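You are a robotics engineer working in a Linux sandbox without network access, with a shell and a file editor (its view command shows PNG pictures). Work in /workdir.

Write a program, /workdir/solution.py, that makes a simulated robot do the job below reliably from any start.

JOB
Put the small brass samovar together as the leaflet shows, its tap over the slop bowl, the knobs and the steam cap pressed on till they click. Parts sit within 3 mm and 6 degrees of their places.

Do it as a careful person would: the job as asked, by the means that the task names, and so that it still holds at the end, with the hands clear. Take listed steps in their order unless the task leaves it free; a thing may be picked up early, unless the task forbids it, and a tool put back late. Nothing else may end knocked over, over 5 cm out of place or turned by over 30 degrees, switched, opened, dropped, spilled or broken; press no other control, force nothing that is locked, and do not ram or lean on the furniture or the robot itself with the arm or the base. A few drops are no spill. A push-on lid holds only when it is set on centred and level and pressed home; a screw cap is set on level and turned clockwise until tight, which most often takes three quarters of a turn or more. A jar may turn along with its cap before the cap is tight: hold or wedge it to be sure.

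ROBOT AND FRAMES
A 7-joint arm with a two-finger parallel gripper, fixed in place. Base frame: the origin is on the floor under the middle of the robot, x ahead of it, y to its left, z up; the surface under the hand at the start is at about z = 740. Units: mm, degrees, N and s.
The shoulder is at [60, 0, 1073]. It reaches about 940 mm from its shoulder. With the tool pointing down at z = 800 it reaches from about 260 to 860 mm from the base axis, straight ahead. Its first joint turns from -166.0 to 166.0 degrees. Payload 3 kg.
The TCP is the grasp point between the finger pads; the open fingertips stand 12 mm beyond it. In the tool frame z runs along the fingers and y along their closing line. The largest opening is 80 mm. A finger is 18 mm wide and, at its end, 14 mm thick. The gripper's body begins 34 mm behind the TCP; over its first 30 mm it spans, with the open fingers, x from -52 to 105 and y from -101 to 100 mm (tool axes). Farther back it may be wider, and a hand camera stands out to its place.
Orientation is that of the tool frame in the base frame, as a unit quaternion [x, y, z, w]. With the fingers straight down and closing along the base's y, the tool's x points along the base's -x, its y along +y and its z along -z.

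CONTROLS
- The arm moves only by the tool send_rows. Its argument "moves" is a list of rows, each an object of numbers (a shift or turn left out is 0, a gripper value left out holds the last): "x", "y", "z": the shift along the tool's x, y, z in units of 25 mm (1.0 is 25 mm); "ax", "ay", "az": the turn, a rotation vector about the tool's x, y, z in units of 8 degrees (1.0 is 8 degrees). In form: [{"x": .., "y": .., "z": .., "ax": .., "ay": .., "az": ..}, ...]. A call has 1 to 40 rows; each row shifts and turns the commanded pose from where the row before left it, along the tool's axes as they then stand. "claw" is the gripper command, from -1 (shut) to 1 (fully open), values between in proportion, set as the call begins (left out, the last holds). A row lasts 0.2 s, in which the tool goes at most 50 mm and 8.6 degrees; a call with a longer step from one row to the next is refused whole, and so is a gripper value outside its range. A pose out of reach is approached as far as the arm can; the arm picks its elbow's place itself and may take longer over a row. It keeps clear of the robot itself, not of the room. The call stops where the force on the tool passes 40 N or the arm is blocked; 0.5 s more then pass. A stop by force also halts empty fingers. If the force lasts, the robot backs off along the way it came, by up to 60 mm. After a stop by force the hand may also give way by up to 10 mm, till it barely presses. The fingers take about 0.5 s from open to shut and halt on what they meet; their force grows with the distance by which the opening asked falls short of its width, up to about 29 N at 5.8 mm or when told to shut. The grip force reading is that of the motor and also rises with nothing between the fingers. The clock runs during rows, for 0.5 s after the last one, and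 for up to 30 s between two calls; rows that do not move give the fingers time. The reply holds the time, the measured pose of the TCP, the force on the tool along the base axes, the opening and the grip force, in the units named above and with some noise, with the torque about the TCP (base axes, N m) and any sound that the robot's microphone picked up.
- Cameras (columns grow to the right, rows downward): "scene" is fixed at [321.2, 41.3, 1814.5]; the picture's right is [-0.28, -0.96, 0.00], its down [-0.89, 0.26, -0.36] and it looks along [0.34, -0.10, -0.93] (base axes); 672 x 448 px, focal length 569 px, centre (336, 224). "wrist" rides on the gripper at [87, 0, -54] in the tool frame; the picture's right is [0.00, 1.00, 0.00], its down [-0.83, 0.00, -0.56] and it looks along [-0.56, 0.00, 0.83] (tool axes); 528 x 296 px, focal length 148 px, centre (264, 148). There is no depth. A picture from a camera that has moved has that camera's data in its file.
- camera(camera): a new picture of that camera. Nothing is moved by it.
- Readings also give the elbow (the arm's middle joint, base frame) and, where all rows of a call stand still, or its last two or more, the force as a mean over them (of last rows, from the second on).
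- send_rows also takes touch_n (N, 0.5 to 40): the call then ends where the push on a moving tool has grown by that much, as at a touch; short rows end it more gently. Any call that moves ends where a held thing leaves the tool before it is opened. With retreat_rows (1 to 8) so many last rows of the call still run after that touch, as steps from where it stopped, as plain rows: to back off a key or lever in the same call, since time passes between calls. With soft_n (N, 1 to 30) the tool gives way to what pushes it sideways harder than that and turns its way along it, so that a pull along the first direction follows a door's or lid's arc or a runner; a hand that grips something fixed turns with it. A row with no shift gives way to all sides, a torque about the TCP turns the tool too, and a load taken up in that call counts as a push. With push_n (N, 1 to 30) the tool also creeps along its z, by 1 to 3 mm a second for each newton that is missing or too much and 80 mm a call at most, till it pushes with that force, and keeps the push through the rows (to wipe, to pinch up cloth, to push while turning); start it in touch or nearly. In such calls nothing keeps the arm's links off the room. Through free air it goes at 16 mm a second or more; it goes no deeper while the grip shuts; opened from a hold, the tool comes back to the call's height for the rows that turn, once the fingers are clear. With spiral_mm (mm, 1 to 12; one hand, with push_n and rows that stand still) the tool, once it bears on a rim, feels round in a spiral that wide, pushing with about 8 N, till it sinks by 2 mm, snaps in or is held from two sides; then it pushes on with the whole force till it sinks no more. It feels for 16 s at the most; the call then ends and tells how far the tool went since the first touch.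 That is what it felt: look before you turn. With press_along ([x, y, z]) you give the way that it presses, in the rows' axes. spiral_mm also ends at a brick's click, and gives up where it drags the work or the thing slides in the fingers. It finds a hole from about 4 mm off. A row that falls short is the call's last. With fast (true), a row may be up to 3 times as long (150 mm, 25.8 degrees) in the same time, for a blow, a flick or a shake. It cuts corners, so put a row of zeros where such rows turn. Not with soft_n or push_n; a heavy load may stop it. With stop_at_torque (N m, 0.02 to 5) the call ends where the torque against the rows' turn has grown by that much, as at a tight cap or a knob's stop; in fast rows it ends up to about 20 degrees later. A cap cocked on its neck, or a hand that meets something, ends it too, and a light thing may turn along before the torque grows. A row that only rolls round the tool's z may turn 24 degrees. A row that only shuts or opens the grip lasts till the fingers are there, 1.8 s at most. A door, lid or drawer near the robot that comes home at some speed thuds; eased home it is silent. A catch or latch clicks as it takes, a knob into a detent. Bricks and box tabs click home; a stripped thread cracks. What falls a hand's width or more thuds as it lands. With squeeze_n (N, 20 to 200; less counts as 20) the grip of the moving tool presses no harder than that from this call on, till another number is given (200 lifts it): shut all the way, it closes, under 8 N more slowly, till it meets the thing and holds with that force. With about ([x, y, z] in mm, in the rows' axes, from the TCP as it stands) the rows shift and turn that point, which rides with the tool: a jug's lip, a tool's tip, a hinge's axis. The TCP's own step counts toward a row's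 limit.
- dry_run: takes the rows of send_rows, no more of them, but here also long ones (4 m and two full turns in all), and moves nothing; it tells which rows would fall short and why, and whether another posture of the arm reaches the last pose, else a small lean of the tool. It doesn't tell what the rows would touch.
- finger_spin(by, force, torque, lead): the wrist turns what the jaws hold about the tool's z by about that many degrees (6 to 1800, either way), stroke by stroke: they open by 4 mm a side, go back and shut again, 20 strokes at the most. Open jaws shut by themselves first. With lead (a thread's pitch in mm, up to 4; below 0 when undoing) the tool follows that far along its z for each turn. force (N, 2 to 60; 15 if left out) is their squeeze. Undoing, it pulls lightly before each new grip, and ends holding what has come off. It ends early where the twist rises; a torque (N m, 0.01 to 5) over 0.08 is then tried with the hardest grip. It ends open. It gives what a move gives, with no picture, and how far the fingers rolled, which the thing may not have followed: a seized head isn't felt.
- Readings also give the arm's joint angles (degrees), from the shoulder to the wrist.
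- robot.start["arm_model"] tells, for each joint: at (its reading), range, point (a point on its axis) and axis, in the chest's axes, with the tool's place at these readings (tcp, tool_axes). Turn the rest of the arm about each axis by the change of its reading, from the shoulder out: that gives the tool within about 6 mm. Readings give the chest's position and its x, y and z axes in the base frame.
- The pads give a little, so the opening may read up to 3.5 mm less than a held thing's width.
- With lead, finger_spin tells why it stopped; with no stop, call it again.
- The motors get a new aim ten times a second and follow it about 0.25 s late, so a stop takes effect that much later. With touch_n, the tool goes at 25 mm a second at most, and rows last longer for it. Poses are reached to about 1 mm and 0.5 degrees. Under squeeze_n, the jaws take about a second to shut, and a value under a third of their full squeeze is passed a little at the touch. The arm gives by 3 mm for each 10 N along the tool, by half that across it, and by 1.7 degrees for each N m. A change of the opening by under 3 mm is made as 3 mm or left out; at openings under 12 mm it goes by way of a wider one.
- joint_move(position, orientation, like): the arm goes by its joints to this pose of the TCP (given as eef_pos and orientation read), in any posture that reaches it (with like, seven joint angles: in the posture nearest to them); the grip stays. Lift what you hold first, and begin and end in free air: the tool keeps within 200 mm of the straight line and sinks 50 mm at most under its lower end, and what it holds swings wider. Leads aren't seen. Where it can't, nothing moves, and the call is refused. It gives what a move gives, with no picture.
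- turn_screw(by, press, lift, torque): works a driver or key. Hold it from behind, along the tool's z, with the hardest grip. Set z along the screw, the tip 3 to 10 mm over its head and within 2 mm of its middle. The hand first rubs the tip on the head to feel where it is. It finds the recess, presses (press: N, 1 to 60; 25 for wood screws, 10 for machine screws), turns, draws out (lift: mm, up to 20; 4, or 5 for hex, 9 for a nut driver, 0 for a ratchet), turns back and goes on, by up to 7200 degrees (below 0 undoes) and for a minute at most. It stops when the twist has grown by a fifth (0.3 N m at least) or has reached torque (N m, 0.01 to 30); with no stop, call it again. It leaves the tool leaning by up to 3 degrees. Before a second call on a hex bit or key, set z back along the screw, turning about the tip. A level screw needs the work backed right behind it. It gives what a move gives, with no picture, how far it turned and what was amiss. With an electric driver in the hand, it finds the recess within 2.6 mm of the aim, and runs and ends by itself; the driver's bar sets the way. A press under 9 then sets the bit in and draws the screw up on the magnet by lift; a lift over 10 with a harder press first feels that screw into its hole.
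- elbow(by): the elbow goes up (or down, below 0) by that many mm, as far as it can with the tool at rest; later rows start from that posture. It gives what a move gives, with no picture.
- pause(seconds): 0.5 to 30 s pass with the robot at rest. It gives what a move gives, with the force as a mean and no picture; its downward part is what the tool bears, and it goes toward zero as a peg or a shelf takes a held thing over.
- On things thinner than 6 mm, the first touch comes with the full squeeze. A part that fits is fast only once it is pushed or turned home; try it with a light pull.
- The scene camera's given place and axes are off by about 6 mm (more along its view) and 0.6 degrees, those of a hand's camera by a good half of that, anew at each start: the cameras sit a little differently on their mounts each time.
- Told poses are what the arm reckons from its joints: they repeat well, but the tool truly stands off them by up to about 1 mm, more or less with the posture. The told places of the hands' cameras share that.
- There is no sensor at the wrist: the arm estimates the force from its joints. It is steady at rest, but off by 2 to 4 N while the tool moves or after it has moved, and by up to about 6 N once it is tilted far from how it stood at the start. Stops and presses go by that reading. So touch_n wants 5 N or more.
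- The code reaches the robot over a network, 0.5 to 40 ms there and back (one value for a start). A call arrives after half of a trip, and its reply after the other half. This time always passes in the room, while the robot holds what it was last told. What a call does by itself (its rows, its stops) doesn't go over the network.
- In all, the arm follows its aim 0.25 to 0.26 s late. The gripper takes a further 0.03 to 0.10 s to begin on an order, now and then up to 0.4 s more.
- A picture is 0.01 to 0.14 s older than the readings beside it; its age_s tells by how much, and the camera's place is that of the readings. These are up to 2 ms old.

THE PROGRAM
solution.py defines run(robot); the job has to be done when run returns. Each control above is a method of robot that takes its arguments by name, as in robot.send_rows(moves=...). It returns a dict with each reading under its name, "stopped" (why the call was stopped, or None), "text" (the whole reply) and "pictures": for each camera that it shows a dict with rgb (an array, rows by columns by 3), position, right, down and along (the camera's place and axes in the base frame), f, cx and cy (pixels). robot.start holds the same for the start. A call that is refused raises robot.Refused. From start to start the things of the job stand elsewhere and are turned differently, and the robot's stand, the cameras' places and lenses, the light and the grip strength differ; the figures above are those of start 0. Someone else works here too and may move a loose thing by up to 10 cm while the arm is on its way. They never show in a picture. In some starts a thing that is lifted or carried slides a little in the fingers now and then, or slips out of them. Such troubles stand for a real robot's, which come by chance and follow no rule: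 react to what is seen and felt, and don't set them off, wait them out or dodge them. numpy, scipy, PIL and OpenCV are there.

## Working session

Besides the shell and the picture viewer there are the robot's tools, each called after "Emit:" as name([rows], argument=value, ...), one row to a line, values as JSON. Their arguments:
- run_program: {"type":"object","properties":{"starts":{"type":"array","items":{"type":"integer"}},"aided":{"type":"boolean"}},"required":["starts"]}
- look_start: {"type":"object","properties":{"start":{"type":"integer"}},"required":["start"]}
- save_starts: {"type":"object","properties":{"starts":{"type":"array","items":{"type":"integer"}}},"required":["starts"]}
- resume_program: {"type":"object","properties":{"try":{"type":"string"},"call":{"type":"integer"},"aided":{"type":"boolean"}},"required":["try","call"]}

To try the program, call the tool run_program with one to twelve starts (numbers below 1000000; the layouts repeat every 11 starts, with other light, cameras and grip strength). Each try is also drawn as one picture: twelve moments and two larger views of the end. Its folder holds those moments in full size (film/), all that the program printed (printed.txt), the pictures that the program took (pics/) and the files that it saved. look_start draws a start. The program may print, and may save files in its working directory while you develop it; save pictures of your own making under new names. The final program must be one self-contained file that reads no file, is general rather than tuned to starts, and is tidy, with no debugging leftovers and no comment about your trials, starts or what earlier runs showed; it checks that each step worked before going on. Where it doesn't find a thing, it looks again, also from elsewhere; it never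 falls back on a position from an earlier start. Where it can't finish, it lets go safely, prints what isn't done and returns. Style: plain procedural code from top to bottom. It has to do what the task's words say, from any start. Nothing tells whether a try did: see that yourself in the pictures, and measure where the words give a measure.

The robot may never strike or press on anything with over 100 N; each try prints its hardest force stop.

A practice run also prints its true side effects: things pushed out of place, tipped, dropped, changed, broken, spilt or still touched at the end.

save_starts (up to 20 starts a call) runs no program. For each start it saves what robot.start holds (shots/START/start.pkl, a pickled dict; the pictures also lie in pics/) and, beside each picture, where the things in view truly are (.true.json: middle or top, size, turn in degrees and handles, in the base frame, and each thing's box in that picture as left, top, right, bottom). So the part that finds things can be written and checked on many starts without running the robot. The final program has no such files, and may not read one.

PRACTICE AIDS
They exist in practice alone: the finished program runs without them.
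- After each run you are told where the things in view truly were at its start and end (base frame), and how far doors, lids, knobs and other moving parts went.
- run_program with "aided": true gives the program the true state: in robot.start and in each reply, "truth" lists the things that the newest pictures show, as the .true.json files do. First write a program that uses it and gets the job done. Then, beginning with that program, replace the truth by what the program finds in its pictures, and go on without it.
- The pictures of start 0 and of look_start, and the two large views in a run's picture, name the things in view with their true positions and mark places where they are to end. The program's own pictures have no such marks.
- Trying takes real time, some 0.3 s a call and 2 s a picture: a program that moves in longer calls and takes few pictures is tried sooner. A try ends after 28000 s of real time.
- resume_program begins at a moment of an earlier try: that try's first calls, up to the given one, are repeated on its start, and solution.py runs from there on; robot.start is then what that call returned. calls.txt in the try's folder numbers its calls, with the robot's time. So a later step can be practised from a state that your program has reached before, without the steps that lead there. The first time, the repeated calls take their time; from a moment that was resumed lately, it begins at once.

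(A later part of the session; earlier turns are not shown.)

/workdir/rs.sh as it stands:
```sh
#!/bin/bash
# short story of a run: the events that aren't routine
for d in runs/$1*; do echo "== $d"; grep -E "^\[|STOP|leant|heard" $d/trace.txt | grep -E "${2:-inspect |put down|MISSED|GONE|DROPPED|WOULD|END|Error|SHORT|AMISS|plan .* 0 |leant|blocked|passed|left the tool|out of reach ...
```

Emit:
run_program(starts=[66,67,68,69,70,71,72,73,74,75,76], aided=true)

```text
start 66: the program ran to its end; ended at 689 s after 391 calls; force stops 0; side effects: none; picture: runs/042_start66/film.png
truly, at the start (base frame, mm): samovar stand middle [755.0, 3.0, 753.0], turned -100.0 degrees; slop bowl middle [536.0, 48.0, 753.0], turned -57.0 degrees; ash cup middle [545.0, 226.0, 751.0], turned -72.0 degrees; draught collar middle [677.0, 235.0, 762.0], turned -79.0 degrees; fire grate middle [575.0, 393.0, 751.0], turned -100.0 degrees; samovar body middle [835.0, 233.0, 788.0], turned -100.0 degrees; fire tube middle [698.0, 310.0, 808.0], turned -92.0 degrees; tap key middle [549.0, -101.0, 772.0], turned -86.0 degrees; rim ring middle [857.0, -187.0, 748.0], turned -91.0 degrees; brass lid middle [838.0, -335.0, 753.0], turned -65.0 degrees; samovar crown middle [737.0, -151.0, 760.0], turned -89.0 degrees; flowered teapot middle [688.0, -262.0, 768.0], turned -85.0 degrees; leaf sieve middle [717.0, -369.0, 760.0], turned -85.0 degrees; china lid middle [557.0, -360.0, 754.0], turned -92.0 degrees; lid knob middle [648.0, -146.0, 751.0], turned -59.0 degrees; lid knob middle [470.0, -189.0, 751.0], turned -96.0 degrees
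truly, at the end (base frame, mm): samovar stand middle [755.0, 3.0, 753.0], turned -100.0 degrees; slop bowl middle [689.0, 15.0, 757.0], turned -52.0 degrees; draught collar middle [791.0, -3.0, 778.0], turned -134.0 degrees; samovar body middle [766.0, 2.0, 838.0], turned -101.0 degrees; tap key middle [709.0, 12.0, 842.0], turned -102.0 degrees; rim ring middle [791.0, -3.0, 887.0], turned -116.0 degrees; brass lid middle [791.0, -4.0, 903.0], turned -101.0 degrees; samovar crown middle [791.0, -3.0, 936.0], turned -145.0 degrees; flowered teapot middle [791.0, -4.0, 974.0], turned -100.0 degrees; leaf sieve middle [791.0, -4.0, 992.0], turned -50.0 degrees; china lid middle [791.0, -3.0, 1019.0], turned -57.0 degrees; lid knob middle [783.0, -44.0, 912.0], turned 51.0 degrees; lid knob middle [799.0, 37.0, 912.0], turned -2.0 degrees; key block middle [549.0, -101.0, 753.0], turned -86.0 degrees

start 67: the program ran to its end; ended at 740 s after 396 calls; force stops 0; side effects: none; picture: runs/042_start67/film.png
truly, at the start (base frame, mm): samovar stand middle [792.0, 18.0, 753.0], turned -85.0 degrees; slop bowl middle [617.0, 101.0, 753.0], turned -71.0 degrees; ash cup middle [498.0, 184.0, 751.0], turned -65.0 degrees; draught collar middle [481.0, 264.0, 762.0], turned -114.0 degrees; fire grate middle [609.0, 349.0, 751.0], turned -123.0 degrees; samovar body middle [793.0, 219.0, 788.0], turned -87.0 degrees; fire tube middle [733.0, 405.0, 808.0], turned -71.0 degrees; tap key middle [505.0, -29.0, 772.0], turned -117.0 degrees; rim ring middle [838.0, -194.0, 748.0], turned -81.0 degrees; brass lid middle [845.0, -346.0, 753.0], turned -89.0 degrees; samovar crown middle [611.0, -96.0, 760.0], turned -69.0 degrees; flowered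 teapot middle [679.0, -257.0, 768.0], turned -104.0 degrees; leaf sieve middle [730.0, -368.0, 760.0], turned -87.0 degrees; china lid middle [496.0, -366.0, 754.0], turned -59.0 degrees; lid knob middle [495.0, -136.0, 751.0], turned -74.0 degrees; lid knob middle [601.0, -225.0, 751.0], turned -73.0 degrees
truly, at the end (base frame, mm): samovar stand middle [792.0, 18.0, 753.0], turned -85.0 degrees; slop bowl middle [725.0, 12.0, 757.0], turned -81.0 degrees; draught collar middle [829.0, 21.0, 778.0], turned -138.0 degrees; samovar body middle [803.0, 19.0, 838.0], turned -85.0 degrees; tap key middle [745.0, 14.0, 842.0], turned -87.0 degrees; rim ring middle [828.0, 20.0, 887.0], turned -61.0 degrees; brass lid middle [827.0, 20.0, 903.0], turned -83.0 degrees; samovar crown middle [828.0, 21.0, 936.0], turned -48.0 degrees; flowered teapot middle [828.0, 21.0, 974.0], turned -86.0 degrees; leaf sieve middle [829.0, 21.0, 992.0], turned -52.0 degrees; china lid middle [829.0, 22.0, 1019.0], turned -8.0 degrees; lid knob middle [822.0, 61.0, 912.0], turned -144.0 degrees; lid knob middle [832.0, -20.0, 912.0], turned 37.0 degrees; key block middle [505.0, -29.0, 753.0], turned -117.0 degrees

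start 68: the program ran to its end; ended at 775 s after 447 calls; force stops 0; side effects: none; picture: runs/042_start68/film.png
truly, at the start (base frame, mm): samovar stand middle [771.0, -14.0, 753.0], turned -92.0 degrees; slop bowl middle [531.0, 25.0, 753.0], turned -62.0 degrees; ash cup middle [503.0, 168.0, 751.0], turned -87.0 degrees; draught collar middle [536.0, 309.0, 762.0], turned -99.0 degrees; fire grate middle [499.0, 399.0, 751.0], turned -126.0 degrees; samovar body middle [738.0, 225.0, 788.0], turned -87.0 degrees; fire tube middle [898.0, 268.0, 808.0], turned -101.0 degrees; tap key middle [591.0, -123.0, 772.0], turned -81.0 degrees; rim ring middle [831.0, -190.0, 748.0], turned -82.0 degrees; brass lid middle [801.0, -343.0, 753.0], turned -80.0 degrees; samovar crown middle [698.0, -146.0, 760.0], turned -89.0 degrees; flowered teapot middle [656.0, -285.0, 768.0], turned -91.0 degrees; leaf sieve middle [682.0, -390.0, 760.0], turned -81.0 degrees; china lid middle [497.0, -284.0, 754.0], turned -67.0 degrees; lid knob middle [497.0, -101.0, 751.0], turned -126.0 degrees; lid knob middle [534.0, -222.0, 751.0], turned -94.0 degrees
truly, at the end (base frame, mm): samovar stand middle [771.0, -14.0, 753.0], turned -92.0 degrees; slop bowl middle [703.0, -12.0, 757.0], turned -64.0 degrees; draught collar middle [807.0, -15.0, 778.0], turned -131.0 degrees; samovar body middle [782.0, -14.0, 838.0], turned -93.0 degrees; tap key middle [724.0, -11.0, 842.0], turned -92.0 degrees; rim ring middle [807.0, -16.0, 887.0], turned -24.0 degrees; brass lid middle [808.0, -15.0, 903.0], turned -94.0 degrees; samovar crown middle [807.0, -16.0, 936.0], turned -91.0 degrees; flowered teapot middle [808.0, -15.0, 974.0], turned -92.0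 degrees; leaf sieve middle [807.0, -16.0, 992.0], turned -53.0 degrees; china lid middle [808.0, -16.0, 1019.0], turned -40.0 degrees; lid knob middle [805.0, -56.0, 912.0], turned 173.0 degrees; lid knob middle [810.0, 26.0, 912.0], turned -35.0 degrees; key block middle [591.0, -123.0, 753.0], turned -81.0 degrees

start 69: the program ran to its end; ended at 761 s after 426 calls; force stops 0; side effects: none; picture: runs/042_start69/film.png
truly, at the start (base frame, mm): samovar stand middle [751.0, 9.0, 753.0], turned -87.0 degrees; slop bowl middle [570.0, 49.0, 753.0], turned -83.0 degrees; ash cup middle [670.0, 196.0, 751.0], turned -93.0 degrees; draught collar middle [511.0, 278.0, 762.0], turned -102.0 degrees; fire grate middle [641.0, 348.0, 751.0], turned -67.0 degrees; samovar body middle [817.0, 228.0, 788.0], turned -98.0 degrees; fire tube middle [697.0, 420.0, 808.0], turned -101.0 degrees; tap key middle [568.0, -79.0, 772.0], turned -112.0 degrees; rim ring middle [845.0, -158.0, 748.0], turned -100.0 degrees; brass lid middle [839.0, -352.0, 753.0], turned -105.0 degrees; samovar crown middle [705.0, -131.0, 760.0], turned -88.0 degrees; flowered teapot middle [698.0, -272.0, 768.0], turned -100.0 degrees; leaf sieve middle [703.0, -416.0, 760.0], turned -119.0 degrees; china lid middle [474.0, -342.0, 754.0], turned -63.0 degrees; lid knob middle [554.0, -140.0, 751.0], turned -95.0 degrees; lid knob middle [573.0, -288.0, 751.0], turned -75.0 degrees
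truly, at the end (base frame, mm): samovar stand middle [751.0, 9.0, 753.0], turned -87.0 degrees; slop bowl middle [684.0, 5.0, 757.0], turned -80.0 degrees; draught collar middle [787.0, 11.0, 778.0], turned -132.0 degrees; samovar body middle [762.0, 10.0, 838.0], turned -87.0 degrees; tap key middle [703.0, 8.0, 842.0], turned -88.0 degrees; rim ring middle [787.0, 11.0, 887.0], turned -158.0 degrees; brass lid middle [787.0, 11.0, 903.0], turned -86.0 degrees; samovar crown middle [787.0, 10.0, 936.0], turned -101.0 degrees; flowered teapot middle [787.0, 10.0, 974.0], turned -88.0 degrees; leaf sieve middle [787.0, 11.0, 992.0], turned -85.0 degrees; china lid middle [788.0, 10.0, 1019.0], turned -15.0 degrees; lid knob middle [784.0, 52.0, 912.0], turned 72.0 degrees; lid knob middle [790.0, -30.0, 912.0], turned -132.0 degrees; steam cap middle [828.0, 14.0, 910.0], turned -58.0 degrees; key block middle [568.0, -79.0, 753.0], turned -112.0 degrees

start 70: the program ran to its end; ended at 726 s after 395 calls; force stops 0; side effects: none; picture: runs/042_start70/film.png
truly, at the start (base frame, mm): samovar stand middle [713.0, 12.0, 753.0], turned -90.0 degrees; slop bowl middle [534.0, 46.0, 753.0], turned -121.0 degrees; ash cup middle [550.0, 252.0, 751.0], turned -117.0 degrees; draught collar middle [465.0, 250.0, 762.0], turned -129.0 degrees; fire grate middle [574.0, 439.0, 751.0], turned -67.0 degrees; samovar body middle [753.0, 223.0, 788.0], turned -85.0 degrees; fire tube middle [844.0, 364.0, 808.0], turned -93.0 degrees; tap key middle [534.0, -87.0, 772.0], turned -118.0 degrees; rim ring middle [840.0, -166.0, 748.0], turned -87.0 degrees; brass lid middle [834.0, -345.0, 753.0], turned -88.0 degrees; samovar crown middle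 [630.0, -126.0, 760.0], turned -60.0 degrees; flowered teapot middle [705.0, -257.0, 768.0], turned -87.0 degrees; leaf sieve middle [674.0, -432.0, 760.0], turned -105.0 degrees; china lid middle [533.0, -387.0, 754.0], turned -84.0 degrees; lid knob middle [628.0, -224.0, 751.0], turned -82.0 degrees; lid knob middle [484.0, -168.0, 751.0], turned -109.0 degrees
truly, at the end (base frame, mm): samovar stand middle [713.0, 12.0, 753.0], turned -90.0 degrees; slop bowl middle [645.0, 13.0, 757.0], turned -120.0 degrees; draught collar middle [750.0, 12.0, 778.0], turned -159.0 degrees; samovar body middle [724.0, 12.0, 838.0], turned -90.0 degrees; tap key middle [666.0, 12.0, 842.0], turned -90.0 degrees; rim ring middle [750.0, 12.0, 887.0], turned -147.0 degrees; brass lid middle [748.0, 13.0, 903.0], turned -89.0 degrees; samovar crown middle [750.0, 13.0, 936.0], turned -45.0 degrees; flowered teapot middle [751.0, 13.0, 974.0], turned -90.0 degrees; leaf sieve middle [750.0, 12.0, 992.0], turned -75.0 degrees; china lid middle [750.0, 12.0, 1019.0], turned -38.0 degrees; lid knob middle [749.0, -28.0, 912.0], turned -157.0 degrees; lid knob middle [748.0, 54.0, 912.0], turned -171.0 degrees; key block middle [534.0, -88.0, 753.0], turned -118.0 degrees

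start 71: the program ran to its end; ended at 748 s after 407 calls; force stops 0; side effects: none; picture: runs/042_start71/film.png
truly, at the start (base frame, mm): samovar stand middle [693.0, 6.0, 753.0], turned -92.0 degrees; slop bowl middle [527.0, 56.0, 753.0], turned -68.0 degrees; ash cup middle [611.0, 184.0, 751.0], turned -119.0 degrees; draught collar middle [486.0, 268.0, 762.0], turned -78.0 degrees; fire grate middle [637.0, 361.0, 751.0], turned -92.0 degrees; samovar body middle [758.0, 208.0, 788.0], turned -110.0 degrees; fire tube middle [750.0, 437.0, 808.0], turned -88.0 degrees; tap key middle [513.0, -41.0, 772.0], turned -84.0 degrees; rim ring middle [825.0, -171.0, 748.0], turned -104.0 degrees; brass lid middle [856.0, -335.0, 753.0], turned -98.0 degrees; samovar crown middle [644.0, -133.0, 760.0], turned -92.0 degrees; flowered teapot middle [649.0, -249.0, 768.0], turned -88.0 degrees; leaf sieve middle [710.0, -426.0, 760.0], turned -121.0 degrees; china lid middle [461.0, -360.0, 754.0], turned -64.0 degrees; lid knob middle [543.0, -229.0, 751.0], turned -88.0 degrees; lid knob middle [479.0, -174.0, 751.0], turned -106.0 degrees
truly, at the end (base frame, mm): samovar stand middle [693.0, 6.0, 753.0], turned -92.0 degrees; slop bowl middle [625.0, 8.0, 757.0], turned -56.0 degrees; draught collar middle [729.0, 5.0, 778.0], turned -110.0 degrees; samovar body middle [704.0, 7.0, 838.0], turned -92.0 degrees; tap key middle [645.0, 9.0, 842.0], turned -92.0 degrees; rim ring middle [729.0, 5.0, 887.0], turned -167.0 degrees; brass lid middle [729.0, 5.0, 903.0], turned -93.0 degrees; samovar crown middle [729.0, 5.0, 936.0], turned -140.0 degrees; flowered teapot middle [730.0, 5.0, 974.0], turned -92.0 degrees; leaf sieve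 middle [729.0, 4.0, 992.0], turned -93.0 degrees; china lid middle [729.0, 4.0, 1019.0], turned -21.0 degrees; lid knob middle [731.0, 46.0, 912.0], turned 14.0 degrees; lid knob middle [727.0, -36.0, 912.0], turned -168.0 degrees; key block middle [513.0, -41.0, 753.0], turned -84.0 degrees

start 72: the program ran to its end; ended at 726 s after 401 calls; force stops 0; side effects: none; picture: runs/042_start72/film.png
truly, at the start (base frame, mm): samovar stand middle [756.0, -12.0, 753.0], turned -91.0 degrees; slop bowl middle [620.0, 121.0, 753.0], turned -82.0 degrees; ash cup middle [628.0, 247.0, 751.0], turned -94.0 degrees; draught collar middle [488.0, 246.0, 762.0], turned -67.0 degrees; fire grate middle [498.0, 383.0, 751.0], turned -72.0 degrees; samovar body middle [786.0, 225.0, 788.0], turned -80.0 degrees; fire tube middle [831.0, 392.0, 808.0], turned -107.0 degrees; tap key middle [526.0, 17.0, 772.0], turned -114.0 degrees; rim ring middle [805.0, -185.0, 748.0], turned -95.0 degrees; brass lid middle [834.0, -334.0, 753.0], turned -113.0 degrees; samovar crown middle [671.0, -144.0, 760.0], turned -95.0 degrees; flowered teapot middle [657.0, -260.0, 768.0], turned -101.0 degrees; leaf sieve middle [706.0, -403.0, 760.0], turned -69.0 degrees; china lid middle [484.0, -274.0, 754.0], turned -125.0 degrees; lid knob middle [577.0, -125.0, 751.0], turned -67.0 degrees; lid knob middle [574.0, -205.0, 751.0], turned -97.0 degrees
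truly, at the end (base frame, mm): samovar stand middle [756.0, -12.0, 753.0], turned -91.0 degrees; slop bowl middle [688.0, -11.0, 757.0], turned -98.0 degrees; draught collar middle [793.0, -13.0, 778.0], turned -98.0 degrees; samovar body middle [767.0, -12.0, 838.0], turned -91.0 degrees; tap key middle [709.0, -11.0, 842.0], turned -91.0 degrees; rim ring middle [792.0, -13.0, 887.0], turned -66.0 degrees; brass lid middle [793.0, -13.0, 903.0], turned -92.0 degrees; samovar crown middle [793.0, -14.0, 936.0], turned -127.0 degrees; flowered teapot middle [792.0, -12.0, 974.0], turned -91.0 degrees; leaf sieve middle [792.0, -12.0, 992.0], turned -40.0 degrees; china lid middle [792.0, -12.0, 1019.0], turned -96.0 degrees; lid knob middle [792.0, -54.0, 912.0], turned 22.0 degrees; lid knob middle [795.0, 28.0, 912.0], turned -158.0 degrees; steam cap middle [834.0, -14.0, 910.0], turned -93.0 degrees; key block middle [526.0, 17.0, 753.0], turned -114.0 degrees

start 73: the program ran to its end; ended at 842 s after 459 calls; force stops 0; side effects: none; picture: runs/042_start73/film.png
truly, at the start (base frame, mm): samovar stand middle [745.0, 4.0, 753.0], turned -88.0 degrees; slop bowl middle [542.0, 121.0, 753.0], turned -114.0 degrees; ash cup middle [636.0, 200.0, 751.0], turned -72.0 degrees; draught collar middle [524.0, 323.0, 762.0], turned -69.0 degrees; fire grate middle [569.0, 410.0, 751.0], turned -63.0 degrees; samovar body middle [792.0, 227.0, 788.0], turned -79.0 degrees; fire tube middle [709.0, 390.0, 808.0], turned -65.0 degrees; tap key middle [515.0, -47.0, 772.0], turned -103.0 degrees; rim ring middle [835.0, -212.0, 748.0], turned -78.0 degrees; brass lid middle [836.0, -355.0, 753.0], turned -86.0 degrees; samovar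 crown middle [628.0, -123.0, 760.0], turned -98.0 degrees; flowered teapot middle [655.0, -256.0, 768.0], turned -94.0 degrees; leaf sieve middle [700.0, -397.0, 760.0], turned -119.0 degrees; china lid middle [522.0, -350.0, 754.0], turned -114.0 degrees; lid knob middle [543.0, -142.0, 751.0], turned -80.0 degrees; lid knob middle [485.0, -150.0, 751.0], turned -98.0 degrees
truly, at the end (base frame, mm): samovar stand middle [745.0, 4.0, 753.0], turned -88.0 degrees; slop bowl middle [678.0, 1.0, 757.0], turned -127.0 degrees; draught collar middle [782.0, 5.0, 778.0], turned -97.0 degrees; samovar body middle [757.0, 4.0, 838.0], turned -87.0 degrees; tap key middle [698.0, 1.0, 842.0], turned -88.0 degrees; rim ring middle [782.0, 6.0, 887.0], turned 164.0 degrees; brass lid middle [782.0, 7.0, 903.0], turned -88.0 degrees; samovar crown middle [782.0, 6.0, 936.0], turned -81.0 degrees; flowered teapot middle [782.0, 7.0, 974.0], turned -88.0 degrees; leaf sieve middle [781.0, 6.0, 992.0], turned -86.0 degrees; china lid middle [781.0, 6.0, 1019.0], turned -81.0 degrees; lid knob middle [780.0, 48.0, 912.0], turned 12.0 degrees; lid knob middle [783.0, -34.0, 912.0], turned -170.0 degrees; key block middle [515.0, -47.0, 753.0], turned -103.0 degrees

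start 74: the program ran to its end; ended at 777 s after 428 calls; force stops 0; side effects: none; picture: runs/042_start74/film.png
truly, at the start (base frame, mm): samovar stand middle [719.0, 13.0, 753.0], turned -89.0 degrees; slop bowl middle [539.0, 113.0, 753.0], turned -84.0 degrees; ash cup middle [526.0, 233.0, 751.0], turned -70.0 degrees; draught collar middle [606.0, 319.0, 762.0], turned -62.0 degrees; fire grate middle [707.0, 448.0, 751.0], turned -62.0 degrees; samovar body middle [771.0, 222.0, 788.0], turned -109.0 degrees; fire tube middle [696.0, 371.0, 808.0], turned -110.0 degrees; tap key middle [525.0, -20.0, 772.0], turned -94.0 degrees; rim ring middle [842.0, -151.0, 748.0], turned -63.0 degrees; brass lid middle [815.0, -335.0, 753.0], turned -56.0 degrees; samovar crown middle [676.0, -108.0, 760.0], turned -82.0 degrees; flowered teapot middle [664.0, -251.0, 768.0], turned -104.0 degrees; leaf sieve middle [658.0, -362.0, 760.0], turned -83.0 degrees; china lid middle [487.0, -298.0, 754.0], turned -96.0 degrees; lid knob middle [575.0, -165.0, 751.0], turned -59.0 degrees; lid knob middle [575.0, -275.0, 751.0], turned -112.0 degrees
truly, at the end (base frame, mm): samovar stand middle [719.0, 13.0, 753.0], turned -89.0 degrees; slop bowl middle [651.0, 12.0, 757.0], turned -99.0 degrees; draught collar middle [755.0, 14.0, 778.0], turned -90.0 degrees; samovar body middle [730.0, 13.0, 838.0], turned -89.0 degrees; tap key middle [672.0, 11.0, 842.0], turned -89.0 degrees; rim ring middle [756.0, 14.0, 887.0], turned -121.0 degrees; brass lid middle [755.0, 13.0, 903.0], turned -87.0 degrees; samovar crown middle [756.0, 13.0, 936.0], turned -126.0 degrees; flowered teapot middle [756.0, 13.0, 974.0], turned -90.0 degrees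; leaf sieve middle [756.0, 13.0, 992.0], turned -52.0 degrees; china lid middle [757.0, 13.0, 1019.0], turned -65.0 degrees; lid knob middle [752.0, 54.0, 912.0], turned 48.0 degrees; lid knob middle [757.0, -27.0, 912.0], turned 165.0 degrees; steam cap middle [796.0, 16.0, 910.0], turned -71.0 degrees; key block middle [525.0, -21.0, 753.0], turned -94.0 degrees

start 75: the program ran to its end; ended at 918 s after 517 calls; force stops 0; side effects: none; picture: runs/042_start75/film.png
truly, at the start (base frame, mm): samovar stand middle [740.0, 10.0, 753.0], turned -86.0 degrees; slop bowl middle [543.0, 4.0, 753.0], turned -89.0 degrees; ash cup middle [471.0, 168.0, 751.0], turned -56.0 degrees; draught collar middle [491.0, 296.0, 762.0], turned -84.0 degrees; fire grate middle [630.0, 315.0, 751.0], turned -70.0 degrees; samovar body middle [808.0, 222.0, 788.0], turned -118.0 degrees; fire tube middle [732.0, 431.0, 808.0], turned -122.0 degrees; tap key middle [569.0, -74.0, 772.0], turned -97.0 degrees; rim ring middle [849.0, -149.0, 748.0], turned -99.0 degrees; brass lid middle [798.0, -339.0, 753.0], turned -88.0 degrees; samovar crown middle [697.0, -141.0, 760.0], turned -85.0 degrees; flowered teapot middle [668.0, -259.0, 768.0], turned -95.0 degrees; leaf sieve middle [671.0, -374.0, 760.0], turned -80.0 degrees; china lid middle [557.0, -400.0, 754.0], turned -79.0 degrees; lid knob middle [499.0, -110.0, 751.0], turned -60.0 degrees; lid knob middle [629.0, -147.0, 751.0], turned -88.0 degrees
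truly, at the end (base frame, mm): samovar stand middle [740.0, 10.0, 753.0], turned -86.0 degrees; slop bowl middle [673.0, 6.0, 757.0], turned -56.0 degrees; draught collar middle [777.0, 14.0, 778.0], turned -111.0 degrees; samovar body middle [750.0, 12.0, 838.0], turned -88.0 degrees; tap key middle [692.0, 10.0, 842.0], turned -89.0 degrees; rim ring middle [776.0, 13.0, 887.0], turned 114.0 degrees; brass lid middle [776.0, 14.0, 903.0], turned -86.0 degrees; samovar crown middle [775.0, 14.0, 936.0], turned -96.0 degrees; flowered teapot middle [776.0, 14.0, 974.0], turned -87.0 degrees; leaf sieve middle [776.0, 13.0, 992.0], turned -46.0 degrees; china lid middle [777.0, 13.0, 1019.0], turned -31.0 degrees; lid knob middle [773.0, 55.0, 912.0], turned 50.0 degrees; lid knob middle [778.0, -27.0, 912.0], turned -141.0 degrees; key block middle [569.0, -74.0, 753.0], turned -97.0 degrees

start 76: the program ran to its end; ended at 710 s after 396 calls; force stops 0; side effects: none; picture: runs/042_start76/film.png
truly, at the start (base frame, mm): samovar stand middle [724.0, 15.0, 753.0], turned -90.0 degrees; slop bowl middle [568.0, 62.0, 753.0], turned -100.0 degrees; ash cup middle [631.0, 195.0, 751.0], turned -92.0 degrees; draught collar middle [539.0, 305.0, 762.0], turned -119.0 degrees; fire grate middle [632.0, 407.0, 751.0], turned -88.0 degrees; samovar body middle [776.0, 199.0, 788.0], turned -95.0 degrees; fire tube middle [810.0, 391.0, 808.0], turned -127.0 degrees; tap key middle [527.0, -41.0, 772.0], turned -82.0 degrees; rim ring middle [802.0, -166.0, 748.0], turned -82.0 degrees; brass lid middle [804.0, -375.0, 753.0], turned -80.0 degrees; samovar crown middle [688.0, -118.0, 760.0], turned -92.0 degrees; flowered teapot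 middle [672.0, -246.0, 768.0], turned -88.0 degrees; leaf sieve middle [694.0, -385.0, 760.0], turned -112.0 degrees; china lid middle [580.0, -386.0, 754.0], turned -56.0 degrees; lid knob middle [466.0, -84.0, 751.0], turned -121.0 degrees; lid knob middle [621.0, -147.0, 751.0], turned -63.0 degrees
truly, at the end (base frame, mm): samovar stand middle [724.0, 15.0, 753.0], turned -90.0 degrees; slop bowl middle [657.0, 15.0, 757.0], turned -115.0 degrees; draught collar middle [761.0, 15.0, 778.0], turned -119.0 degrees; samovar body middle [734.0, 16.0, 838.0], turned -91.0 degrees; tap key middle [676.0, 17.0, 842.0], turned -92.0 degrees; rim ring middle [761.0, 17.0, 887.0], turned -158.0 degrees; brass lid middle [761.0, 16.0, 903.0], turned -91.0 degrees; samovar crown middle [760.0, 16.0, 936.0], turned -107.0 degrees; flowered teapot middle [761.0, 15.0, 974.0], turned -91.0 degrees; leaf sieve middle [761.0, 15.0, 992.0], turned -82.0 degrees; china lid middle [761.0, 15.0, 1019.0], turned -26.0 degrees; lid knob middle [761.0, -25.0, 912.0], turned 165.0 degrees; lid knob middle [762.0, 57.0, 912.0], turned -122.0 degrees; steam cap middle [802.0, 15.0, 910.0], turned -73.0 degrees; key block middle [527.0, -41.0, 753.0], turned -82.0 degrees
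```

```bash
cd /workdir && python3 dev_off.py 042 | tail -13; W=120 ./rs.sh 042_ 'put down|MISSED|GONE|DROPPED|WOULD|Error|SHORT|AMISS|RESEAT|TILTED|MAKE|blocked|passed|out of reach|plan .* 0 |pressed F' | grep -v elbow | head -60
```

```text
slop bowl        mean [0.3 0. ] sd [0.5 0.5] max 1.0 >3: 0 of 11
draught collar   mean [0.3 0.2] sd [0.5 0.5] max 1.7 >3: 0 of 11
samovar body     mean [0.6 0.5] sd [0.5 0.6] max 1.7 >3: 0 of 11
tap key          mean [0.3 0.7] sd [0.5 1.3] max 3.4 >3: 1 of 11
fire tube        mean [0.4 0.1] sd [0.5 0.5] max 1.4 >3: 0 of 11
rim ring         mean [0.1 0.2] sd [0.5 0.8] max 2.1 >3: 0 of 11
brass lid        mean [-0.   0.3] sd [0.7 0.9] max 1.9 >3: 0 of 11
steam cap        mean [0.  1.7] sd [0. 0.] max 1.7 >3: 0 of 1
lid knob         mean [-0.1  0.4] sd [1.2 0.8] max 2.7 >3: 0 of 22
samovar crown    mean [0.1 0.1] sd [0.6 0.9] max 1.9 >3: 0 of 11
flowered teapot  mean [0.4 0.3] sd [0.6 0.8] max 2.0 >3: 0 of 11
leaf sieve       mean [ 0.2 -0.1] sd [0.5 0.5] max 0.9 >3: 0 of 11
china lid        mean [ 0.5 -0. ] sd [0.6 0.6] max 1.8 >3: 0 of 11
== runs/042_start66
== runs/042_start67
== runs/042_start68
[197] RESEAT lid
[216] RESEAT lid
== runs/042_start69
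[197] RESEAT lid
== runs/042_start70
== runs/042_start71
[37] GONE ['slop bowl']
[369] TILTED
== runs/042_start72
[207] TILTED
== runs/042_start73
[80] DROPPED grate [561.4 375.2 756.4] yaw -3 tilt 0
[214] RESEAT lid
[362] GONE ['teapot']
== runs/042_start74
[53] GONE ['collar']
== runs/042_start75
[81] DROPPED grate [646.2 128.6 756.1] yaw -19 tilt 0
[168] SHORT (0, 0) [0.8 -0.6 16.1] 2.6
[173] SHORT (0, 0) [0.2 0.5 16.4] 2.0
[178] SHORT (-1.3, 0) [-1.2 0.9 16.4] 2.2
[196] WOULD NOT GO IN tube [776. 13.8 826.7] yaw -27 tilt 0
[196] put down tube ('[760. 240. 884.5] yaw 30 tilt 4', 'tilt 0')
[283] SHORT (0, 0) [-0.2 -0.7 9. ] 2.6
[288] SHORT (0, 0) [0.3 -0.1 8.8] 2.3
[293] SHORT (-1.3, 0) [-1.5 0.7 9.2] 2.4
== runs/042_start76
```

```bash
cd /workdir; ls; wc -l src/*.py; cat mk.sh
```

```text
b1.py
b2.py
b3.py
ba.py
base0.py
cls15.pkl
cls23.pkl
corr.pkl
dev.py
dev_off.py
devtail.py
e1.py
e2.py
e3.py
e4.py
ed.py
ep.pkl
extra.py
gb2.py
gba.py
gba1.pkl
gba2.pkl
gba3.pkl
grid.py
hist.py
lib.py
mk.sh
mkres.py
ml.py
mont.py
mounts.pkl
o1.txt
o2.txt
pics
pv.py
q6.py
res12.pkl
res35.pkl
resx.pkl
rs.sh
runs
sheet.py
shots
solution.py
src
src_v1
src_v2
src_v3
src_v4
src_v5
src_v6
src_v7
src_v8
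st1.py
start0
t1.py
t10.py
t11.py
t12.py
t13.py
t14.py
t15.py
t16.py
t17.py
t18.py
t19.py
t2.py
t20.py
t21.py
t22.py
t23.py
t24.py
t25.py
t26.py
t27.py
t28.py
t29.py
t3.py
t30.py
t31.py
t32.py
t33.py
t34.py
t35.py
t36.py
t37.py
t38.py
t39.py
t4.py
t40.py
t41.py
t42.py
t43.py
t44.py
t45.py
t5.py
t6.py
t7.py
t8.py
t9.py
tc.sh
tr.sh
truth15.pkl
tune.py
x0.py
x1.py
x2.py
x3.py
x4.py
x5.py
x6.py
   23 src/a_head.py
  113 src/b_models.py
  211 src/c_vision.py
  144 src/d_fit.py
  266 src/e_find.py
  117 src/f_motion.py
  219 src/g_plan.py
  260 src/h_look.py
  230 src/i_take.py
  255 src/j_job.py
 1838 total
#!/bin/bash
# usage: mk.sh [extra files]  -> solution.py with dev logging
cd /workdir; cat src/[a-z]_*.py "$@" devtail.py > solution.py; python3 -c "import ast;ast.parse(open('solution.py').read())"
```

```bash
cd /workdir; cat src/a_head.py src/b_models.py
```

```text
"""Assemble the small brass samovar in the order of its leaflet.

Every part is modelled as a few solids of revolution. The models are fitted to the edges in the
pictures: to find a part, to see how it lies in the fingers, and to check that it sits in its place.
Poses are 4 x 4 matrices in the base frame; lengths are in mm, angles in degrees.
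"""
from collections import namedtuple
from itertools import combinations, product

import cv2
import numpy as np
from scipy.sparse import coo_matrix
from scipy.sparse.csgraph import dijkstra
from scipy.spatial.transform import Rotation

arm = {}      # the latest readings, the commanded pose and the camera's mount
room = {}     # the table's tint, and where the leaflet stands
world = {}    # the pose of every part that has been found
held = {}     # the part in the fingers, with its pose in the hand and the grip that holds it
built = []    # the parts that sit in their places
failures = []  # the hand poses with which a part could not be taken


# ---------------------------------------------------------------- the parts
# A part's frame has its origin under its axis and z up; in the finished samovar its x points to the back.

TABLE = 740.0
BOWL_RING = (-104.1, 0.0)
TAP = (-84.0, 0.0)
PINS = ((0.0, 40.7), (0.0, -40.7))
VENT = (40.7, 0.0)


def solid(colour, profile, origin=(0, 0, 0), axis=(0, 0, 1), arc=(0, 360), square=False):
    """A solid of revolution from its section, a list of (radius, height) running anticlockwise."""
    section = np.array(profile, float)
    frame = np.eye(4)
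    frame[:3, :3] = Rotation.align_vectors([axis], [(0, 0, 1)])[0].as_matrix()
    frame[:3, 3] = origin
    filled = np.zeros((int(section[:, 1].max() * 4) + 8, int(section[:, 0].max() * 4) + 8), np.uint8)
    past_axis = np.where(section[:, :1] > 0, section, section - (2, 0))
    cv2.fillPoly(filled, [np.round((past_axis * 4 + (0, 3)) * 16).astype(np.int32)], 1, shift=4)
    filled = cv2.erode(filled, np.ones((5, 5), np.uint8)).astype(bool)
    return {"colour": colour, "section": section, "frame": frame, "filled": filled, "arc": arc, "square": square}


def rod(colour, start, end, radius):
    axis = np.subtract(end, start)
    length = np.linalg.norm(axis)
    return solid(colour, [(0, 0), (radius, 0), (radius, length), (0, length)], start, axis / length)


def bent_rod(colour, points, radius):
    return [rod(colour, a, b, radius) for a, b in zip(points, points[1:])]


MODELS = {
    "stand": [
        solid("brass", [(0, 0), (69.7, 0), (71.5, 6.1), (66, 4.5), (0, 4.5)], arc=(-141, 141)),
        solid("brass", [(0, 0), (45.2, 0), (46.2, 7.7), (24.8, 16), (23.3, 26.8), (18.7, 25), (18.5, 16),
                        (0, 16)]),
        solid("brass", [(0, 0), (39.2, 0), (40.3, 6.1), (36, 4.5), (0, 4.5)], (*BOWL_RING, 0), arc=(90, 270)),
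        solid("brass", [(21, 1), (24, 1), (23.4, 7.8), (20.9, 7.8)], (*BOWL_RING, 0)),
        rod("brass", (-58, 42, 5), (-102, 40, 5), 1.3), rod("brass", (-58, -42, 5), (-102, -40, 5), 1.3)],
    "slop bowl": [solid("brass", [(0, 0), (19.6, 0), (20.5, 7), (29.1, 25), (29.6, 27), (25.7, 27), (17.2, 4), (0, 4)])],
    "ash cup": [solid("dark", [(0, 0), (17, 0), (18, 1.5), (18, 22), (15, 22), (15, 3), (0, 3)])],
    "collar": [solid("brass", [(24.6, 0), (29.5, 0), (28.6, 5), (28.6, 42), (29.6, 42), (30.2, 44), (25.4, 44),
                               (25.5, 29), (20, 29), (20, 26), (24.5, 24)])],
    "grate": [solid("dark", [(0, 0), (24.3, 0), (24.3, 4), (6, 4), (6, 21), (4, 23), (0, 23)])],
    "body": [
        solid("brass", [(16, 0), (24.7, 0), (24.7, 9.5), (33, 12), (42, 17), (49.4, 23.8), (54.3, 34), (56.4, 45),
                        (57.2, 56), (57, 68), (56.6, 79), (54.2, 92), (55.2, 96), (51, 96), (50.4, 80), (53.5, 56),
                        (52, 40), (48, 29), (41, 21), (32, 16), (23, 14), (22, 23), (20, 23), (20, 12), (15.5, 12)]),
        solid("brass", [(0, 16), (9, 21), (10.3, 47.2), (6.8, 47.2), (6, 26), (0, 26)], (*TAP, 0)),
        rod("brass", (-50, 0, 30), (-78, 0, 30), 5),
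        *bent_rod("brass", [(-92, 0, 30), (-101, 0, 29.5), (-104.5, 0, 24), (-104.5, 0, 9.5)], 4),
        rod("dark", (-23, 78, 84), (23, 78, 84), 5.8), rod("dark", (-23, -78, 84), (23, -78, 84), 5.8)],
    "tube": [solid("copper", [(15.7, 0), (18.7, 0), (18.7, 137), (15.7, 137)])],
    "key": [
        solid("brass", [(0, 0), (4.3, 0), (5.5, 2), (5.5, 20), (9, 20), (9, 23), (5, 25), (0, 25)]),
        rod("brass", (-3, 0, 38.2), (3, 0, 38.2), 13.6)],
    "key block": [solid("wood", [(0, 0), (39, 0), (39, 26), (0, 26)], square=True)],
    "ring": [solid("brass", [(47.5, 0), (49.7, 1), (49.7, 7), (55.9, 7.2), (56.4, 8.6), (53.3, 9.8), (54.4, 17),
                             (49.1, 16.2), (49.8, 9.6), (46.9, 8.9)])],
    "lid": [
        solid("brass", [(45, 0), (48.7, 1), (48.7, 7), (55.3, 7), (54.6, 8.7), (52.2, 12), (28, 12.8), (23.6, 14.6),
                        (24, 26.2), (19.1, 26.2), (19.8, 7), (45, 7)]),
        rod("brass", (*PINS[0], 10), (*PINS[0], 21), 2.8), rod("brass", (*PINS[1], 10), (*PINS[1], 21), 2.8),
        solid("brass", [(2, 10), (3.6, 10), (3.6, 19), (2, 19)], (*VENT, 0))],
    "knob": [solid("dark", [(3.7, 0), (7.8, 0), (7, 4.5), (8.9, 12), (8.7, 16), (6.5, 22), (0, 22), (0, 12), (3.7, 12)])],
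    "steam cap": [solid("brass", [(5, 0), (7.8, 0), (7.8, 13.2), (4.5, 16.3), (0, 17.5), (0, 11), (5, 11)])],
    "crown": [solid("brass", [(19, 0), (23.8, 0), (22.8, 4), (22.8, 19.5), (29.8, 26.1), (30.2, 40), (27, 40),
                              (26.3, 29.4), (19.2, 29.4)])],
    "teapot": [
        solid("white", [(0, 0), (24.5, 0), (24.5, 10), (31, 16), (35.3, 22), (36.6, 28), (35.2, 34), (32.4, 41), (26, 46),
                        (23.5, 47.5), (23.7, 56), (20, 56), (19.5, 46), (32, 30), (22, 12), (0, 12)]),
        *bent_rod("white", [(0, 32, 22.3), (0, 44.7, 27.3), (0, 50.2, 43.5), (0, 57.5, 51.4)], 4),
        *bent_rod("white", [(0, -31, 41.5), (0, -49, 43.6), (0, -56.3, 37), (0, -56.5, 29.5), (0, -51.5, 23.5),
                            (0, -32, 20.5)], 4)],
    "sieve": [solid("white", [(0, 0), (15, 0), (17.2, 4), (18.5, 29), (22.8, 29), (23.3, 40), (17.5, 40), (15, 4), (0, 4)])],
    "china lid": [
        solid("white", [(0, 0), (15.5, 0), (16.5, 2), (16.5, 7), (23.1, 7), (23.6, 9), (17, 13), (6, 14.5), (0, 14.5)]),
        solid("red", [(0, 12), (5.5, 12), (7, 19), (7, 25), (4, 28), (0, 28)])],
}

MODELS["second knob"] = MODELS["knob"]
ROUND = [name for name in MODELS if name not in ("stand", "body", "key", "key block", "lid", "teapot")]

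# Straight edges of one finger and of the palm in the hand's frame, with y counted from the finger's pad.
GRIPPER_EDGES = np.array([
    [(-9, 14.5, -6), (-9, 14.5, 5)], [(-9, 9, -6), (-9, 9.2, 5)], [(-9, 0, -9.25), (-9, 6, -9.35)],
    [(-9, 17.2, 7.7), (-9, 25.3, 20)], [(-9, 26.5, 25), (-9, 26.4, 30)], [(9, 1.6, 5), (9, 6, 5.1)],
    [(-7, 7.3, 6.3), (7, 7.2, 6.45)], [(9, 9.3, 8.6), (9, 14.3, 17.8)], [(-13.9, -35, 34.2), (-13.9, 40, 34.1)]])


def surface(name, spacing=1.5):
    """Points all over a part's surface."""
    points = []
    for piece in MODELS[name]:
        section, (start, end) = piece["section"], np.radians(piece["arc"])
        for a, b in zip(section, np.roll(section, -1, axis=0)):
            for r, z in np.linspace(a, b, int(np.linalg.norm(b - a) / spacing) + 1, endpoint=False):
                turn = np.linspace(start, end, int(r * (end - start) / spacing) + 2)
                if piece["square"]:
                    r = r / np.sqrt(2) / np.maximum(abs(np.cos(turn)), abs(np.sin(turn)))
                circle = np.column_stack([r * np.cos(turn), r * np.sin(turn), z + 0 * turn])
                points.append(circle @ piece["frame"][:3, :3].T + piece["frame"][:3, 3])
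    if name == "stand":
        points.append(np.mgrid[-104:-56:spacing, -39:40:spacing, 4:5].reshape(3, -1).T)
    return np.vstack(points).astype(np.float32)


SURFACES = {name: surface(name) for name in MODELS}
EXTENTS = {name: np.linalg.norm(points, axis=1).max() for name, points in SURFACES.items()}
```

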